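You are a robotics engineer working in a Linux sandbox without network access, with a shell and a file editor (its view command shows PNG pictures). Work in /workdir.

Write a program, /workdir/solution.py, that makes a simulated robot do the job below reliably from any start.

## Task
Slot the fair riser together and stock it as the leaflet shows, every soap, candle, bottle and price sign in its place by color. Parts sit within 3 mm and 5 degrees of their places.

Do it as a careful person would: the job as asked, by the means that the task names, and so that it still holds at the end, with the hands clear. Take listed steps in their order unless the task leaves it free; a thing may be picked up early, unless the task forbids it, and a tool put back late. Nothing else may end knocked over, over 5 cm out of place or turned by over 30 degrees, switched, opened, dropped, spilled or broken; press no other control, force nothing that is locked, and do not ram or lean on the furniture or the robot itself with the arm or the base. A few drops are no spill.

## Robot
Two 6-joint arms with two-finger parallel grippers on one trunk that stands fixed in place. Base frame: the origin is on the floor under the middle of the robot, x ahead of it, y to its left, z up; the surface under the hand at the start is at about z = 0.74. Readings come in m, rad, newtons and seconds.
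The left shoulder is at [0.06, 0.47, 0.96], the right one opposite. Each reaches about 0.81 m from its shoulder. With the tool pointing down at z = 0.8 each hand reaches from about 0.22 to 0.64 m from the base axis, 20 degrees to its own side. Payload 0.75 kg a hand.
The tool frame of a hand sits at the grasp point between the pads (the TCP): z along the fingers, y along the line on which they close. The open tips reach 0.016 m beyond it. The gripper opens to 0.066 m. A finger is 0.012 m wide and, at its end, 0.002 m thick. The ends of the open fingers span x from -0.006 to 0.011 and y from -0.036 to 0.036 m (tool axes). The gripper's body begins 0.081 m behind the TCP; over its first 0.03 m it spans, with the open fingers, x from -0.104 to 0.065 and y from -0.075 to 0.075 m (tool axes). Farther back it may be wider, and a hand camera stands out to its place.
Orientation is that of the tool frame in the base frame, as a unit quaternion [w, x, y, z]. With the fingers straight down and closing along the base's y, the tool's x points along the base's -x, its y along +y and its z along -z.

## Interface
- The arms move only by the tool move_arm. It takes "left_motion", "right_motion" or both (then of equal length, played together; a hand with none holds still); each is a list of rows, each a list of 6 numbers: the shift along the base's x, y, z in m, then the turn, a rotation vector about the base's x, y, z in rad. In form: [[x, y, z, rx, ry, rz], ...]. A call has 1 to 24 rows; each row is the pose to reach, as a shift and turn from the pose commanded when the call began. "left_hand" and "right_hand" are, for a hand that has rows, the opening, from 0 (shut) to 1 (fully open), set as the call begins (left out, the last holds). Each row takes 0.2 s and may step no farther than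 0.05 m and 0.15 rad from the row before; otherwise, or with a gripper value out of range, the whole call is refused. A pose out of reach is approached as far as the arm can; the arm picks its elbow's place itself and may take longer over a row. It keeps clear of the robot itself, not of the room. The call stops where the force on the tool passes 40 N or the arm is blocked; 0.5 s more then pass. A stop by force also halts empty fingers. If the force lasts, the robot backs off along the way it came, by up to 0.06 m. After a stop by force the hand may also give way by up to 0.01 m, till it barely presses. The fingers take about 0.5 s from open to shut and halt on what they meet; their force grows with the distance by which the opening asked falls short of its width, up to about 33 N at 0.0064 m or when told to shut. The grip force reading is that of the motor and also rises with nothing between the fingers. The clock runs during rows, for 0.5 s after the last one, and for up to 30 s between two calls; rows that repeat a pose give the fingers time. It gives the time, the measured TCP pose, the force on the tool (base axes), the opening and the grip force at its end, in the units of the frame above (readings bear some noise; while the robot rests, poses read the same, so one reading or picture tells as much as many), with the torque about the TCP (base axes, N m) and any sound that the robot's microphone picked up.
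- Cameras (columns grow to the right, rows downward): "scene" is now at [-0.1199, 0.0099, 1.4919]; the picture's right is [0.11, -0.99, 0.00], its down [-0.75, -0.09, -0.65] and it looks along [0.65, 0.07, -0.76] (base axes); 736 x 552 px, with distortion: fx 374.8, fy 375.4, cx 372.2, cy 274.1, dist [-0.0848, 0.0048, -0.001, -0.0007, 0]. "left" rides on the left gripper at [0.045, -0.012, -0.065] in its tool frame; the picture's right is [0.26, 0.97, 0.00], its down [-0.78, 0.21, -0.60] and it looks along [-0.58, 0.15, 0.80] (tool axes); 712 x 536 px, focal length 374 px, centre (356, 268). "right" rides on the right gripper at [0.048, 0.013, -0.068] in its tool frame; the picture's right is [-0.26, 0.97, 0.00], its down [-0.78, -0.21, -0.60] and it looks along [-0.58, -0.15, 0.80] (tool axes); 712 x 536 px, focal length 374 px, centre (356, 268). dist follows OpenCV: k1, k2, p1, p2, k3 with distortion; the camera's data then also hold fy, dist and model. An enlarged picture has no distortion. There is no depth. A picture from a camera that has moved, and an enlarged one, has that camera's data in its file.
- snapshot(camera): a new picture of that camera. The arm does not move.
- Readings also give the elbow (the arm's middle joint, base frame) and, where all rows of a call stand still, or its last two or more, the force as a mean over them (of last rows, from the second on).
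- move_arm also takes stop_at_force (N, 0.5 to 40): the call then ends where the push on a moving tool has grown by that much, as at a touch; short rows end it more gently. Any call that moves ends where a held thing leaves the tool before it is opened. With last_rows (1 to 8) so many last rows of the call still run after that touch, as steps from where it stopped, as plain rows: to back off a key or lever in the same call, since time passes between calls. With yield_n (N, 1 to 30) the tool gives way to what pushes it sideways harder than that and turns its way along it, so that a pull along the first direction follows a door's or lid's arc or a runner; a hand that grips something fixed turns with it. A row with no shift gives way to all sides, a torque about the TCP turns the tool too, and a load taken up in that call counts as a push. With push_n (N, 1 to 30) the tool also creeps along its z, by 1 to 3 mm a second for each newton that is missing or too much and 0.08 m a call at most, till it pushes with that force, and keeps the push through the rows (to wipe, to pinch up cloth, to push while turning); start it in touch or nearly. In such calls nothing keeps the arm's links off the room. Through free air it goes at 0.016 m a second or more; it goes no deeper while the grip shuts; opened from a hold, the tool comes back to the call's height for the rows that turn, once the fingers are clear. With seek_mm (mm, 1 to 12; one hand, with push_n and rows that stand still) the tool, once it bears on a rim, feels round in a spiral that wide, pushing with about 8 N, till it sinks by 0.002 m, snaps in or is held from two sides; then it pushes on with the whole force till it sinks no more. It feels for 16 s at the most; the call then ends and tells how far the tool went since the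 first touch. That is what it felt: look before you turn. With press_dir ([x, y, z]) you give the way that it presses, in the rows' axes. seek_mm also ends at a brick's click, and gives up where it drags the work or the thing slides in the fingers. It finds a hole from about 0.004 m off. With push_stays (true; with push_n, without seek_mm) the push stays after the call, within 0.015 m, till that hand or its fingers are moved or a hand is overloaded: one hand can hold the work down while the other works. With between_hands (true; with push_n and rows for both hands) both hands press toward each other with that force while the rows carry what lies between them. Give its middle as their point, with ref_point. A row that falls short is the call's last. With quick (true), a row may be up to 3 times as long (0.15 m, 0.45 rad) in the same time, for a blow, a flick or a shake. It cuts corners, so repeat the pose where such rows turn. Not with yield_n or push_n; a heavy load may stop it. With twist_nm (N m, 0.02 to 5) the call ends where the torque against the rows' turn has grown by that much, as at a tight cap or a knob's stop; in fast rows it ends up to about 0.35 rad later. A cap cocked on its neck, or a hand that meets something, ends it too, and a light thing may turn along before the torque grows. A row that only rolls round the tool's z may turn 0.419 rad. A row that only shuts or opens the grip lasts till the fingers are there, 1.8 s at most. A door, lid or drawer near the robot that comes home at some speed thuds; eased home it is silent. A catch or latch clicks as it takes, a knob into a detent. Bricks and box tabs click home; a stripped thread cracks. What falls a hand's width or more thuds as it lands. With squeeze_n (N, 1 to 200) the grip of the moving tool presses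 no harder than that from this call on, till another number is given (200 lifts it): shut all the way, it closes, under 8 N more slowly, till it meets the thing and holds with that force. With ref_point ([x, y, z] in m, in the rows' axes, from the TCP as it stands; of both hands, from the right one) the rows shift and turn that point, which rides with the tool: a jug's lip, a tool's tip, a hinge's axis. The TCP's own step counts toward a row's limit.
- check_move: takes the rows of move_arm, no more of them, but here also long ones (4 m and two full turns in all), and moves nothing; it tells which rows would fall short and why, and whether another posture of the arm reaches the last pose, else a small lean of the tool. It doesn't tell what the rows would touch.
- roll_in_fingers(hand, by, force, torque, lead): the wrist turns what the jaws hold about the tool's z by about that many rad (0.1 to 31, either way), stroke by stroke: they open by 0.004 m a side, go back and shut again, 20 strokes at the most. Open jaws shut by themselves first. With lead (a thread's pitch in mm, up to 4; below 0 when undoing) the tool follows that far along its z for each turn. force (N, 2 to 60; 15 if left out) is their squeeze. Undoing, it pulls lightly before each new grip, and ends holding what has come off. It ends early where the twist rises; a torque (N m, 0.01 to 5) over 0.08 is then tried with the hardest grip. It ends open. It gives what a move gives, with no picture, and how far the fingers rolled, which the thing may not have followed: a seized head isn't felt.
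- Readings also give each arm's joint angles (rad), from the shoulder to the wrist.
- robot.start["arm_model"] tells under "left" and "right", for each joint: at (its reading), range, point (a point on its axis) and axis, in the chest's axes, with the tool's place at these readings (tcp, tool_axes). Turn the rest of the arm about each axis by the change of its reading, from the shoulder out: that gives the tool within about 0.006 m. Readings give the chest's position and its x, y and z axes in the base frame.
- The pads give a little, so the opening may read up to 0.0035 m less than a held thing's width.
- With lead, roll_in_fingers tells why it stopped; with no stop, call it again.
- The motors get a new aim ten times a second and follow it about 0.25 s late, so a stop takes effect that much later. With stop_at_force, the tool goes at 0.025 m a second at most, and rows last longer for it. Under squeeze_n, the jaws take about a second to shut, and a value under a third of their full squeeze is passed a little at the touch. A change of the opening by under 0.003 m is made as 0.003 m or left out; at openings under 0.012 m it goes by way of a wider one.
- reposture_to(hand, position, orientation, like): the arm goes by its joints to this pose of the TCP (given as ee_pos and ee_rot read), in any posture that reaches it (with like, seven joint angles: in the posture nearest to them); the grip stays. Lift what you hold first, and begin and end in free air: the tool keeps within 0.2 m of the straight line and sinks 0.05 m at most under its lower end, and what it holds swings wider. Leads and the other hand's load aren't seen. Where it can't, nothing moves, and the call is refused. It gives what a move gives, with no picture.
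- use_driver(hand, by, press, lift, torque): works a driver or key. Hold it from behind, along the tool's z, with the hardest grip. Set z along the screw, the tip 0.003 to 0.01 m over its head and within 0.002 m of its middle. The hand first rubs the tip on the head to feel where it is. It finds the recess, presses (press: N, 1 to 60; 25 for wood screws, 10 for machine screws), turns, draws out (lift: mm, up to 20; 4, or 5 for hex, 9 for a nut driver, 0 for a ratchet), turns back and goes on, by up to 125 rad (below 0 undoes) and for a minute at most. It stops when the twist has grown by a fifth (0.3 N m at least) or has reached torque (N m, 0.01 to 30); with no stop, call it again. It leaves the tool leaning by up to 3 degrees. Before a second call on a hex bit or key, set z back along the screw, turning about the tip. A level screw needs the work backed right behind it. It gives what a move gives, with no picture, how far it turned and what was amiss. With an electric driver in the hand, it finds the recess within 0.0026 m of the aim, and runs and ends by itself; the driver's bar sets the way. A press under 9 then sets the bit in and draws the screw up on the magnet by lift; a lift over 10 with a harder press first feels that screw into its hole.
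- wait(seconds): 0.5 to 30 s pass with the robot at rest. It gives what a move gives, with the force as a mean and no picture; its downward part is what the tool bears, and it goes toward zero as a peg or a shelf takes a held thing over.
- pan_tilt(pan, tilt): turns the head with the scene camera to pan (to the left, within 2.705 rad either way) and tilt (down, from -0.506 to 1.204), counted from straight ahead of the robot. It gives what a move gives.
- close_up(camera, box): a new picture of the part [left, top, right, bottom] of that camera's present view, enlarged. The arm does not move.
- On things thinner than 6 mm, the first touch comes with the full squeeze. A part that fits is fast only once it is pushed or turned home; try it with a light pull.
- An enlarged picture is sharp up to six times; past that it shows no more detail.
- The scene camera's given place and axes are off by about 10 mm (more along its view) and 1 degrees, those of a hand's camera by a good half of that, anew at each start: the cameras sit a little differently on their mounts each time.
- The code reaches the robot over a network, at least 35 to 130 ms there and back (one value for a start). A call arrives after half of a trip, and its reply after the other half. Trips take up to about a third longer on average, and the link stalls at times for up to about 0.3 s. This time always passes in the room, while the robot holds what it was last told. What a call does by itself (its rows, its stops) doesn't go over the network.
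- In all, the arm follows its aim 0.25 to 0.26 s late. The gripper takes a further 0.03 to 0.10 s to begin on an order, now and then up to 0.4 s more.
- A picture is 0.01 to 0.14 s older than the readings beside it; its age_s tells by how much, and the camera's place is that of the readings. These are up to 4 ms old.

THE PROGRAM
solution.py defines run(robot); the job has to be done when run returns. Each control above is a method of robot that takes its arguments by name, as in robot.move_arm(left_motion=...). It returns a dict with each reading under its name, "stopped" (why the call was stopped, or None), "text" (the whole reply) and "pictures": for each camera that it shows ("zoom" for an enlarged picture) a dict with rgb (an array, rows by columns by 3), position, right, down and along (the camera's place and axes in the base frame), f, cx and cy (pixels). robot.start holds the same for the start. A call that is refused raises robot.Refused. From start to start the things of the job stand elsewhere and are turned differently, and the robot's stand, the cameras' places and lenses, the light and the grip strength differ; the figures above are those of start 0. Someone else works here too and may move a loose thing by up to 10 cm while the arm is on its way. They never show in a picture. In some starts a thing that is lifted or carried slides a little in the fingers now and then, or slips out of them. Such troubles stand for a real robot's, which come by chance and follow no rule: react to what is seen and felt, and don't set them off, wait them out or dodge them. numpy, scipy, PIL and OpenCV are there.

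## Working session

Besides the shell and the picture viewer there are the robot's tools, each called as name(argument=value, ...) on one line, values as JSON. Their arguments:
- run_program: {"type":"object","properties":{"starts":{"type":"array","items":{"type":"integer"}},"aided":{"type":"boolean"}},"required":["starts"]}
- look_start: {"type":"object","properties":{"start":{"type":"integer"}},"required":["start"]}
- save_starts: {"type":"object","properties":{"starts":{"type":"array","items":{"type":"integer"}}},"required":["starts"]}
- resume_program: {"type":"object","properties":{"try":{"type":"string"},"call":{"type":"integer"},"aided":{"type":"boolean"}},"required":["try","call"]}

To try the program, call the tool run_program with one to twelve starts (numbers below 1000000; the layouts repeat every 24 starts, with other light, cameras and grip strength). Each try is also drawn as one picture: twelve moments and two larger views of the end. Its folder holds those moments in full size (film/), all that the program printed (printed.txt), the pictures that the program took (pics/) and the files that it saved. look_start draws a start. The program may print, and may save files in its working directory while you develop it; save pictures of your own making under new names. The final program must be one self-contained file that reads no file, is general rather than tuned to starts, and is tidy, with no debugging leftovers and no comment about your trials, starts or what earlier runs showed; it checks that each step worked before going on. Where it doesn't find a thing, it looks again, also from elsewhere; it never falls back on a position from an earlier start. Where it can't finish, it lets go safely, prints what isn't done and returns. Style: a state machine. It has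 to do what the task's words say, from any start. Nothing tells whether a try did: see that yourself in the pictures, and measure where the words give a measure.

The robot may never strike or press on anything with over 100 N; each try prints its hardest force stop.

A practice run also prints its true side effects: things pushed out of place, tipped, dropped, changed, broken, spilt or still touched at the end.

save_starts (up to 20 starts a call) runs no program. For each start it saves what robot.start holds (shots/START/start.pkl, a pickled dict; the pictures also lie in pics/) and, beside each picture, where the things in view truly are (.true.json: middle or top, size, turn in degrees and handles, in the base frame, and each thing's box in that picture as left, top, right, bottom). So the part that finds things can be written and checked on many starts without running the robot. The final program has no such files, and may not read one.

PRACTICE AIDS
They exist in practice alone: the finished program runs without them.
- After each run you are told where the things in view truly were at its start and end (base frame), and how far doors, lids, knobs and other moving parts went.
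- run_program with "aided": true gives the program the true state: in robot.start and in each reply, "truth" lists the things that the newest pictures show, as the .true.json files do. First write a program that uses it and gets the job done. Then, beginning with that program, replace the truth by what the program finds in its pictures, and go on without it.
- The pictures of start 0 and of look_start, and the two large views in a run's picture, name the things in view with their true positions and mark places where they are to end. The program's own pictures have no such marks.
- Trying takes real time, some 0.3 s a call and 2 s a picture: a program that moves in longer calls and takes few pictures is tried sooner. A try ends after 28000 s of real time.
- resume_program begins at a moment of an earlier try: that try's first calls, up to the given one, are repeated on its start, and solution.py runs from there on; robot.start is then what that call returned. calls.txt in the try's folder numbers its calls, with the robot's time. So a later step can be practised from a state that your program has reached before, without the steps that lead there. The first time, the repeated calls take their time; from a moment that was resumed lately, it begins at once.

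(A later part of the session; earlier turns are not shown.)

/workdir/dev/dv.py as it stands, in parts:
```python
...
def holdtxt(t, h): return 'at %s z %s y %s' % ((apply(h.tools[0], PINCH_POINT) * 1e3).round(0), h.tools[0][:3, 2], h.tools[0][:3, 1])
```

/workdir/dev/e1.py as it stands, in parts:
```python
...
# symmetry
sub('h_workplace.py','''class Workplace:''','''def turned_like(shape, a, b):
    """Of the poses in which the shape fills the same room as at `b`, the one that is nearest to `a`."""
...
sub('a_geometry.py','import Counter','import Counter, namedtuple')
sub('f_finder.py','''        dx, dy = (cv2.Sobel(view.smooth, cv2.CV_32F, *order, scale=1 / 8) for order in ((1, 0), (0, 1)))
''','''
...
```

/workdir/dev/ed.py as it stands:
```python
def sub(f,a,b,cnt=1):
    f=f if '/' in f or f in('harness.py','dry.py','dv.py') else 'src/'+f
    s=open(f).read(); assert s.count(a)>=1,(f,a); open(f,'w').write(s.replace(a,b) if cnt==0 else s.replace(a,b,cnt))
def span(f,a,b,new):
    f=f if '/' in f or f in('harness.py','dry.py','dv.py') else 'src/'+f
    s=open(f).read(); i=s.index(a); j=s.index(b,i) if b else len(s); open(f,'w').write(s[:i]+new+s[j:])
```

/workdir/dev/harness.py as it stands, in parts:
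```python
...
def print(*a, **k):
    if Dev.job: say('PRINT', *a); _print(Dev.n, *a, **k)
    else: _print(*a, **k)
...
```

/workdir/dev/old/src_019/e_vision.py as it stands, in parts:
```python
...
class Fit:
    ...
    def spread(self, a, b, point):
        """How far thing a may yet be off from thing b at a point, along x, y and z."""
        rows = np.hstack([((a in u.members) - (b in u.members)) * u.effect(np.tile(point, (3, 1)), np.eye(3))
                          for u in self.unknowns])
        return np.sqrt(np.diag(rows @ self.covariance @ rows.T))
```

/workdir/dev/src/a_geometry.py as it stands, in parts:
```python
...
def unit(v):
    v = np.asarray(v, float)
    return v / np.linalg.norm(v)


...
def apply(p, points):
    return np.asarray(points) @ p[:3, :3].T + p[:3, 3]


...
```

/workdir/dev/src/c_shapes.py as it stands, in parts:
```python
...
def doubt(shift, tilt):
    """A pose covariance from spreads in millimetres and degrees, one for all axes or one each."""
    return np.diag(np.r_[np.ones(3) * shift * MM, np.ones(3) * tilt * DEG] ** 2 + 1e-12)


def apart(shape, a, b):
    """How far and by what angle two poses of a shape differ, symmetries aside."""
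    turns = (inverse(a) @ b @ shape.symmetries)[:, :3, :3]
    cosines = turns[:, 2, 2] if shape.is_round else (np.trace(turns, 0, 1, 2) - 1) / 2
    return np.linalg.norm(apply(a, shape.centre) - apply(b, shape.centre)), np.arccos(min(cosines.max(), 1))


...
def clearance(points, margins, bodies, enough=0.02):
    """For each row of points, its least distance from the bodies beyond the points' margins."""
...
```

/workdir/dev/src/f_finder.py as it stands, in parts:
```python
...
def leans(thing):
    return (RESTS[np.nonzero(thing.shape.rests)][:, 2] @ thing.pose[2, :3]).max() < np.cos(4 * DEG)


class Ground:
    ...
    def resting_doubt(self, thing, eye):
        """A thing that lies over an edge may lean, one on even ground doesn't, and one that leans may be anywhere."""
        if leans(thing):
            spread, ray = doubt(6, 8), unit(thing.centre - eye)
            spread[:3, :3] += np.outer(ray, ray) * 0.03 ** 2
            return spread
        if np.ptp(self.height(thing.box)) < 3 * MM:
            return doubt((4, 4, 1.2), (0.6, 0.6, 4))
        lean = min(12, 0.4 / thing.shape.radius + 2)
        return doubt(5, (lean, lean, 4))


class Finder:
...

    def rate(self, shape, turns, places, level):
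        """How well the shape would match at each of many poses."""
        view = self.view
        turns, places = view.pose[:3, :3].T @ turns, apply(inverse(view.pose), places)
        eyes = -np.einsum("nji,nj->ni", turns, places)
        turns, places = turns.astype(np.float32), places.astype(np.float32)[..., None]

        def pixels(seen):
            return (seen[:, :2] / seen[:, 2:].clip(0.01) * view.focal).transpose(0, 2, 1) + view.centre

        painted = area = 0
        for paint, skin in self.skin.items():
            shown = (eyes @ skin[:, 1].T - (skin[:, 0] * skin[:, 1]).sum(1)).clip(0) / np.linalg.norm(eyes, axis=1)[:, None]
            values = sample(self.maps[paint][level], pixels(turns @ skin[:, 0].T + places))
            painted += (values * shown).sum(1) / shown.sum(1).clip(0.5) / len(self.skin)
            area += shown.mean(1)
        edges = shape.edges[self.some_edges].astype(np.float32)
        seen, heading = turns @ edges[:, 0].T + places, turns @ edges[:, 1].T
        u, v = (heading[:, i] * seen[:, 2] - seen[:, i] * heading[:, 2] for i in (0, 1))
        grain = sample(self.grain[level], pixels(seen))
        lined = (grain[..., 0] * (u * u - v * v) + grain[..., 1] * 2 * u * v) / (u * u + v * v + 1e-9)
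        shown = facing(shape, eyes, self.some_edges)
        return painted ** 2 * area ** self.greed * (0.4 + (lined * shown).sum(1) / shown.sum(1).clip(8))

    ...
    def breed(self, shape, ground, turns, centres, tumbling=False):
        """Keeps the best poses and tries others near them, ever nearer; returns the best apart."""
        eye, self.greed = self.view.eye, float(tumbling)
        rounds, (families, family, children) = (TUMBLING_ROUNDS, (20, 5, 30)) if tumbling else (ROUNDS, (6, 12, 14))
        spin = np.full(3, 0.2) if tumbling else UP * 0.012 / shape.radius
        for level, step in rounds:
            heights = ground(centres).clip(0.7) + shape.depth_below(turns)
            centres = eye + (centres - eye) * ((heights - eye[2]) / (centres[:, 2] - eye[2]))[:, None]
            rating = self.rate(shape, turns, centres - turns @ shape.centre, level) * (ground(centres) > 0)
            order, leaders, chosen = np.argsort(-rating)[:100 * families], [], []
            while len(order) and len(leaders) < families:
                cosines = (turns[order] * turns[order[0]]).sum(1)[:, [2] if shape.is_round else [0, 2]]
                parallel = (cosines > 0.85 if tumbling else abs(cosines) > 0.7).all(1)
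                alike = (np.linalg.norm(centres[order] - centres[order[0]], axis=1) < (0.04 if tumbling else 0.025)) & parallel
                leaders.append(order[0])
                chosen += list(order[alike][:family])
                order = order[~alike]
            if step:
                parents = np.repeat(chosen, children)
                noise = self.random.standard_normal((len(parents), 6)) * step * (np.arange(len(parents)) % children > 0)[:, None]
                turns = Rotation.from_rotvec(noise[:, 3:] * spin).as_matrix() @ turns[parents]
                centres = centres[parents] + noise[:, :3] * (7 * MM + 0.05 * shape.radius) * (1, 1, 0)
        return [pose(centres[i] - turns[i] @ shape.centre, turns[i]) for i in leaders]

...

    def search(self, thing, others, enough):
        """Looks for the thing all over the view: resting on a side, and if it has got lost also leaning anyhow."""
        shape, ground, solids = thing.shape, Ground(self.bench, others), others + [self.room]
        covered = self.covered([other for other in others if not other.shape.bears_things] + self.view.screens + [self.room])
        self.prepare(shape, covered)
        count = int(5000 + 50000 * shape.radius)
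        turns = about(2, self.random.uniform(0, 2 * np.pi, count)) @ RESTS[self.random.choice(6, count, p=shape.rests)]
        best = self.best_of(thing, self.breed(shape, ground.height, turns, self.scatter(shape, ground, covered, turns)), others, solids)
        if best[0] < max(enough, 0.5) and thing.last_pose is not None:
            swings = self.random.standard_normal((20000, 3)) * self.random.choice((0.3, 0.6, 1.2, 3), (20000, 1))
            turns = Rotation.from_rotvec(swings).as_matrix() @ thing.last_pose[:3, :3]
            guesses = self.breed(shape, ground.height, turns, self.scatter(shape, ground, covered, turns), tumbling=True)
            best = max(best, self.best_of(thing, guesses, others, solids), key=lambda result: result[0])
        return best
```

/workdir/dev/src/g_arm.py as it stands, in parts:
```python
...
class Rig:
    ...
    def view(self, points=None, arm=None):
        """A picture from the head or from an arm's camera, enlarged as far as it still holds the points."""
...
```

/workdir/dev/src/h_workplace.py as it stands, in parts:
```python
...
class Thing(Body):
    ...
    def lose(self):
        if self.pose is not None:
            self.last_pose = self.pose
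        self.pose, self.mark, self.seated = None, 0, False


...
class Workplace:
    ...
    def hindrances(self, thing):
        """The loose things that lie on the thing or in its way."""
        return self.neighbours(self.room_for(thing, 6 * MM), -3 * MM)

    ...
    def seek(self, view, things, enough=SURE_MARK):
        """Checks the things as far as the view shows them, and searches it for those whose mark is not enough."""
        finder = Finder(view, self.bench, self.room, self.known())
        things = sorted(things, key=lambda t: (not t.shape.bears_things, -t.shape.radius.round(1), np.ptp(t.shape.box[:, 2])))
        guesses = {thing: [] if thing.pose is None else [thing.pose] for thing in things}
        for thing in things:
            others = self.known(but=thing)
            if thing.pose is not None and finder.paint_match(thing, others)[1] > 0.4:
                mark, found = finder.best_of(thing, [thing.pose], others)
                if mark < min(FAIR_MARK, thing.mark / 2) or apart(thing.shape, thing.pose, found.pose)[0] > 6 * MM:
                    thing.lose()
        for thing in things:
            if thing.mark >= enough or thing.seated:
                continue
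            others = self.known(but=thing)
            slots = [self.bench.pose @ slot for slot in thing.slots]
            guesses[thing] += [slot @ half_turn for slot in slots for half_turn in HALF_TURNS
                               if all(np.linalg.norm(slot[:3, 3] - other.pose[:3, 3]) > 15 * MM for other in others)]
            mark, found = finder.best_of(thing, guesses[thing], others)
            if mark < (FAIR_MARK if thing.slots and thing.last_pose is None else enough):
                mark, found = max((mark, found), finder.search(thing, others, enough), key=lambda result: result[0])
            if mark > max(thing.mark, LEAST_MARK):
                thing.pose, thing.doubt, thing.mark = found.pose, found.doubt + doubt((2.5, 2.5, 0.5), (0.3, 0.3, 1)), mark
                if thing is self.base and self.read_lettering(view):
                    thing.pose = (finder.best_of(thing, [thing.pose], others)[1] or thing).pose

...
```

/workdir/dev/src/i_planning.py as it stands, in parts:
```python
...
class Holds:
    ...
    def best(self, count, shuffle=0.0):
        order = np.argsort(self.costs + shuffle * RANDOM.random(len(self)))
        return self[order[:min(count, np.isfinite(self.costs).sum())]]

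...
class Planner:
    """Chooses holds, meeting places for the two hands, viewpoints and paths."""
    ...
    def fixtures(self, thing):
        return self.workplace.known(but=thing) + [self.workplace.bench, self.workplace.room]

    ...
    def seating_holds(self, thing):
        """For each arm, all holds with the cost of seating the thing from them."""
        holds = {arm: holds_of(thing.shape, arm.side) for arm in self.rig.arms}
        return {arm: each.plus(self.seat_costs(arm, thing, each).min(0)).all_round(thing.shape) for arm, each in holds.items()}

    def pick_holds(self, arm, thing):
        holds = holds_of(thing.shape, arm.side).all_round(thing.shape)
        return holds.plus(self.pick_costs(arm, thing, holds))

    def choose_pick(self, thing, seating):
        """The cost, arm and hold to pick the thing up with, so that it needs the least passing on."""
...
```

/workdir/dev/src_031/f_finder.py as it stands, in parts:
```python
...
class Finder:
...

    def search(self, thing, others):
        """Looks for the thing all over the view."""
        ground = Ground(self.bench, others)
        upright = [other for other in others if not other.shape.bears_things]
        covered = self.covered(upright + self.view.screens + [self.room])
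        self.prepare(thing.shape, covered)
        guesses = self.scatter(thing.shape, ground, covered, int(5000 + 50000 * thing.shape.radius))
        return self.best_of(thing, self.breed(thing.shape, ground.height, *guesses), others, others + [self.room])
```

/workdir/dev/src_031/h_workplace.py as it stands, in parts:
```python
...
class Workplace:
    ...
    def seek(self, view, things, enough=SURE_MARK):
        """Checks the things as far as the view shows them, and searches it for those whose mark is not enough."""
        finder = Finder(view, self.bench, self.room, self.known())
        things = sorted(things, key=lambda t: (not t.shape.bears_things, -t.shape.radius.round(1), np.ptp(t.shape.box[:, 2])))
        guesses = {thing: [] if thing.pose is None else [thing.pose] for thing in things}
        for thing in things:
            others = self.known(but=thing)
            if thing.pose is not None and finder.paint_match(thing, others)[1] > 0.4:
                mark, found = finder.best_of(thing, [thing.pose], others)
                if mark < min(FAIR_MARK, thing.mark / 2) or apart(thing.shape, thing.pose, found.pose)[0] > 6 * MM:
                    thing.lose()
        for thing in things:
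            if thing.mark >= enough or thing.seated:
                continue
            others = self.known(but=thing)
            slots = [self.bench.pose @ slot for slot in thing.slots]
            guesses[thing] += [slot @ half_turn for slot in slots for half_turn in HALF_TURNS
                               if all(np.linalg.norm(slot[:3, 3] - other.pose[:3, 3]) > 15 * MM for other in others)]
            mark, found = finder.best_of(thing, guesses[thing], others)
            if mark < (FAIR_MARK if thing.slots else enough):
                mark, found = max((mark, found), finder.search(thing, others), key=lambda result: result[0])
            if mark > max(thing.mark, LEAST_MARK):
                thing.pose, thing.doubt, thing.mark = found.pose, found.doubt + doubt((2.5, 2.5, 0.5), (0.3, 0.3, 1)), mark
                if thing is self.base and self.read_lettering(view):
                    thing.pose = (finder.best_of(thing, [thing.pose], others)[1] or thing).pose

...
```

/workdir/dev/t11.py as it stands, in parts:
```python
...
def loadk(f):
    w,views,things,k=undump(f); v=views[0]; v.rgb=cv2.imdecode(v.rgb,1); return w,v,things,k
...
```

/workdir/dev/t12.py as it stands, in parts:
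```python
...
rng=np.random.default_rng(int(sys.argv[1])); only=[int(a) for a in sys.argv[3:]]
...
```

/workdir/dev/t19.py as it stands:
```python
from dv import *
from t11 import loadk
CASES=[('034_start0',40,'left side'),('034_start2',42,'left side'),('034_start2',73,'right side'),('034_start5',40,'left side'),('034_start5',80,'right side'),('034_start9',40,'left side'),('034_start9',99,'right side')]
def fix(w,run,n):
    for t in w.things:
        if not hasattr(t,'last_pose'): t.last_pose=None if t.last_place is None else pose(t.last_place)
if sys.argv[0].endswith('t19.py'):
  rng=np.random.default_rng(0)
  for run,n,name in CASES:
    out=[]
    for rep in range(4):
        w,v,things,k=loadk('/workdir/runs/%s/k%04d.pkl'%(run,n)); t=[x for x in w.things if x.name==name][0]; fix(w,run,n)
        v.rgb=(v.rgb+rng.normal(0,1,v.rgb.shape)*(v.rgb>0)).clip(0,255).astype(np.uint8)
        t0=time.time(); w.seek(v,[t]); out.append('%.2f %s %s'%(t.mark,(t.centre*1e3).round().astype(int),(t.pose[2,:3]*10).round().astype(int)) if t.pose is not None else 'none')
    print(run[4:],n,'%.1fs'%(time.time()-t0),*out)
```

```bash
cd /workdir/dev; python - <<'EOF'
from ed import *
sub('c_shapes.py','np.arccos(min(cosines.max(), 1))','np.arccos(cosines.max().clip(-1, 1))')
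sub('f_finder.py','return painted ** 2 * area ** self.greed * (0.4','return painted * (painted * area if tumbling else 1) * (0.4')
sub('f_finder.py','def rate(self, shape, turns, places, level):\n        """How well the shape would match at each of many poses."""','def rate(self, shape, turns, places, level, tumbling):\n        """How well the shape would match at each of many poses; a tumbling one should also fill its patch of paint."""')
sub('f_finder.py','        eye, self.greed = self.view.eye, float(tumbling)\n','        eye = self.view.eye\n')
sub('f_finder.py','shape.centre, level) * (ground','shape.centre, level, tumbling) * (ground')
EOF
timeout 550 python t12.py 6 1 > a2.txt 2>&1 & timeout 550 python t12.py 5 1 > a1.txt 2>&1; wait; cat a1.txt; echo; cat a2.txt
```

```text
0 orbo 0.15 | 1  | 2 teca 0.51 OFF 17/22 | 3  | 4 whbo 0.15 | 5 blbo 0.17 | 6  | 7  | 8  | 9  | 10 piso 0.41 OFF 12/80 | 11 blbo 0.12, whbo 0.12 | 13  | 14 orbo 0.24, yeca 0.24 | 22 blbo 0.06 | 25 blbo 0.23 | 28  | 31 blbo 0.25 | 33  | 36  | 39  | 40  | 41  | 42  | 44  | 45  | 46 blbo 0.12 | 17 blbo 0.08 | 19  | 
0  | 1  | 2  | 3  | 4  | 5 blbo 0.10 | 6 blbo 0.23 | 7 blbo 0.22 | 8 blbo 0.07 | 9  | 10 piso 0.43 OFF 11/90 | 11 blbo 0.11 | 13  | 14 orbo 0.23 | 22 blbo 0.08, orbo 0.25 | 25  | 28 puso 0.47 OFF 11/80 | 31 blbo 0.25 | 33  | 36  | 39  | 40 orbo 0.25 | 41 blbo 0.25 | 42 reca 0.24 | 44  | 45  | 46 blbo 0.13, orbo 0.17 | 17 blbo 0.11 | 19  | 
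```

```bash
cd /workdir/dev; python - <<'EOF'
from ed import *
sub('f_finder.py','spread, ray = doubt(6, 8), unit(thing.centre - eye)\n            spread[:3, :3] += np.outer(ray, ray) * 0.03 ** 2','spread, ray = doubt(5, 8), unit(thing.centre - eye) * thing.shape.radius / 5\n            spread[:3, :3] += np.outer(ray, ray)')
sub('f_finder.py','''        if best[0] < max(enough, 0.5) and thing.last_pose is not None:
''','''        hint = best[1].pose if best[0] > 0.25 and leans(best[1]) else thing.last_pose
        if best[0] < 0.55 and hint is not None:
''')
sub('f_finder.py','@ thing.last_pose[:3, :3]','@ hint[:3, :3]')
sub('f_finder.py','def search(self, thing, others, enough):\n        """Looks for the thing all over the view: resting on a side, and if it has got lost also leaning anyhow."""','def search(self, thing, others):\n        """Looks for the thing all over the view: resting on a side, and if it leans or has got lost, turned anyhow."""')
sub('h_workplace.py','finder.search(thing, others, enough)','finder.search(thing, others)')
EOF
timeout 550 python t12.py 6 1 0 2 4 8 10 14 22 28 39 41 42 46 17 > a2.txt 2>&1 & timeout 550 python t12.py 5 1 0 2 4 8 10 14 22 28 39 41 42 46 17 > a1.txt 2>&1; wait; cat a1.txt; echo; cat a2.txt
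cat > t20.py <<'EOF'
# picks for dropped things
from t19 import *
for run,n,name in [CASES[int(a)] for a in sys.argv[1:]]:
    w,v,things,k=loadk('/workdir/runs/%s/k%04d.pkl'%(run,n)); t=[x for x in w.things if x.name==name][0]; fix(w,run,n); rng=np.random.default_rng(0)
    for rep in range(5):
        if t.mark<0.4: t.lose(); v.rgb=(v.rgb+rng.normal(0,1,v.rgb.shape)*(v.rgb>0)).clip(0,255).astype(np.uint8); v.__dict__.pop('smooth',0); w.seek(v,[t])
    pl=Planner(w); t0=time.time(); seating=pl.seating_holds(t); print(run,n,'%.2f'%t.mark,'hindr',[x.name for x in w.hindrances(t)],'sunk',[(b.name,round(g*1e3)) for b in pl.fixtures(t) if (g:=clearance(apply(t.pose,t.shape.probes)[None],0,[b])[0])<0.003])
    for arm in w.rig.arms:
        p=pl.pick_holds(arm,t); b=p.best(3); print('  ',arm.side,np.isfinite(p.costs).sum(),np.isfinite(seating[arm].costs).sum(),['%.1f %s'%(h.costs[0],holdtxt(t,h)) for h in b][:1])
    r=pl.choose_pick(t,seating); print('   ->',r and (r[1].side,'%.1f'%r[0],holdtxt(t,r[2])),'%.0fs'%(time.time()-t0))
EOF
echo; python t20.py 1 2 3 4 5 6
```

```text
0 orbo 0.15 | 2  | 4  | 8 blbo 0.10 | 10  | 14 orbo 0.24 | 22 blbo 0.10, orbo 0.16 | 28  | 39  | 41 blbo 0.25 | 42 reca 0.23 | 46 blbo 0.12, orbo 0.17 | 17 blbo 0.07 | 
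0  | 2 teca 0.51 OFF 17/22, piso 0.72 OFF 9/32 | 4  | 8  | 10  | 14 orbo 0.22 | 22 blbo none, orbo 0.24 | 28  | 39  | 41 blbo 0.13 | 42 reca 0.23 | 46 blbo 0.14, orbo 0.20 | 17 blbo 0.11 | 
034_start2 42 0.44 hindr [] sunk [('right side', 0), ('header', -1), ('bench', 1)]
   left 48 66 ['0.7 at [20.  0. 62.] z [ 0.71  0.   -0.71] y [0. 1. 0.]']
   right 6 0 ['2.3 at [-20.   0.  62.] z [ 0.97  0.   -0.26] y [ 0. -1.  0.]']
   -> ('left', '2.0', 'at [20.  0. 62.] z [ 0.5   0.   -0.87] y [0. 1. 0.]') 1s
034_start2 73 0.24 hindr [] sunk [('left side', -4), ('white bottle', -3)]
   left 0 19 []
   right 8 0 ['5.9 at [111.  -6. 150.] z [0.   0.97 0.26] y [-1.  0.  0.]']
   -> ('right', '11.5', 'at [111.  -6. 150.] z [0.   0.97 0.26] y [-1.  0.  0.]') 1s
034_start5 40 0.60 hindr [] sunk [('base', 0), ('right side', -1), ('header', 2), ('bench', 2)]
   left 9 87 ['5.7 at [111.   6. 150.] z [ 0.   -0.87  0.5 ] y [1. 0. 0.]']
   right 5 0 ['3.2 at [ 45.   0. 100.] z [ 0.26  0.   -0.97] y [ 0. -1.  0.]']
   -> ('right', '9.6', 'at [111.   6. 150.] z [ 0.   -0.87 -0.5 ] y [1. 0. 0.]') 1s
034_start5 80 0.53 hindr [] sunk [('base', -1), ('left side', -3), ('bench', 0)]
   left 14 37 ['4.8 at [111.   6. 150.] z [ 0. -1.  0.] y [1. 0. 0.]']
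   right 30 34 ['3.1 at [ 65.   0. 105.] z [ 0.71  0.   -0.71] y [ 0. -1.  0.]']
   -> ('right', '4.8', 'at [ 65.   0. 105.] z [ 0.71  0.   -0.71] y [ 0. -1.  0.]') 1s
034_start9 40 0.53 hindr [] sunk [('header', 1), ('bench', 3)]
   left 0 52 []
   right 0 0 []
   -> None 1s
034_start9 99 0.42 hindr [] sunk []
   left 0 75 []
   right 0 0 []
   -> None 1s
```

```bash
cd /workdir/dev; wc -l src/*.py; ls; cat build.py; cat t20.py; cat t19.py
```

```text
    94 src/a_geometry.py
    77 src/b_kinematics.py
   270 src/c_shapes.py
   224 src/d_parts.py
   225 src/e_vision.py
   247 src/f_finder.py
   255 src/g_arm.py
   228 src/h_workplace.py
   420 src/i_planning.py
   451 src/j_job.py
  2491 total
__pycache__
a1.txt
a2.txt
build.py
c1.py
c2.py
crop.py
d1.txt
d2.txt
dry.py
dryall.sh
dv.py
e1.py
e10.py
e8.py
e9.py
ed.py
ends.py
ex.sh
harness.py
ins.py
lg.py
mont.py
old
old_measure.py
p1.py
p2.py
p3.py
p4.py
src
src_031
t1.py
t10.py
t11.py
t12.py
t13.py
t14.py
t15.py
t16.py
t17.py
t18.py
t19.py
t2.py
t20.py
t3.py
t4.py
t5.py
t6.py
t7.py
t8.py
t9.py
tmp.py
vis0.py
x1.py
x2.py
x3.py
x4.py
x5.py
xl.py
import sys,glob
src=''.join(open(f).read() for f in sorted(glob.glob('/workdir/dev/src/*.py')))
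if sys.argv[1:]==['final']: out=src
else:
    cfg=eval('dict(%s)'%' '.join(sys.argv[1:]))
    if 'resume' in cfg and not cfg['resume'].endswith('.pkl'):
        r,n=cfg['resume'].split(':'); cfg['resume']=sorted(glob.glob('/workdir/runs/%s/s%04d_%s.pkl'%(r,int(n),cfg.pop('at','*'))),key=__import__('os').path.getmtime)[0]
    out='import os; os.environ["OPENBLAS_NUM_THREADS"]="1"; __name__="sol"; CFG=%r\n'%cfg+src+open('/workdir/dev/harness.py').read(); print(cfg)
open('/workdir/solution.py','w').write(out)
# picks for dropped things
from t19 import *
for run,n,name in [CASES[int(a)] for a in sys.argv[1:]]:
    w,v,things,k=loadk('/workdir/runs/%s/k%04d.pkl'%(run,n)); t=[x for x in w.things if x.name==name][0]; fix(w,run,n); rng=np.random.default_rng(0)
    for rep in range(5):
        if t.mark<0.4: t.lose(); v.rgb=(v.rgb+rng.normal(0,1,v.rgb.shape)*(v.rgb>0)).clip(0,255).astype(np.uint8); v.__dict__.pop('smooth',0); w.seek(v,[t])
    pl=Planner(w); t0=time.time(); seating=pl.seating_holds(t); print(run,n,'%.2f'%t.mark,'hindr',[x.name for x in w.hindrances(t)],'sunk',[(b.name,round(g*1e3)) for b in pl.fixtures(t) if (g:=clearance(apply(t.pose,t.shape.probes)[None],0,[b])[0])<0.003])
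    for arm in w.rig.arms:
        p=pl.pick_holds(arm,t); b=p.best(3); print('  ',arm.side,np.isfinite(p.costs).sum(),np.isfinite(seating[arm].costs).sum(),['%.1f %s'%(h.costs[0],holdtxt(t,h)) for h in b][:1])
    r=pl.choose_pick(t,seating); print('   ->',r and (r[1].side,'%.1f'%r[0],holdtxt(t,r[2])),'%.0fs'%(time.time()-t0))
from dv import *
from t11 import loadk
CASES=[('034_start0',40,'left side'),('034_start2',42,'left side'),('034_start2',73,'right side'),('034_start5',40,'left side'),('034_start5',80,'right side'),('034_start9',40,'left side'),('034_start9',99,'right side')]
def fix(w,run,n):
    for t in w.things:
        if not hasattr(t,'last_pose'): t.last_pose=None if t.last_place is None else pose(t.last_place)
if sys.argv[0].endswith('t19.py'):
  rng=np.random.default_rng(0)
  for run,n,name in CASES:
    out=[]
    for rep in range(4):
        w,v,things,k=loadk('/workdir/runs/%s/k%04d.pkl'%(run,n)); t=[x for x in w.things if x.name==name][0]; fix(w,run,n)
        v.rgb=(v.rgb+rng.normal(0,1,v.rgb.shape)*(v.rgb>0)).clip(0,255).astype(np.uint8)
        t0=time.time(); w.seek(v,[t]); out.append('%.2f %s %s'%(t.mark,(t.centre*1e3).round().astype(int),(t.pose[2,:3]*10).round().astype(int)) if t.pose is not None else 'none')
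    print(run[4:],n,'%.1fs'%(time.time()-t0),*out)
```

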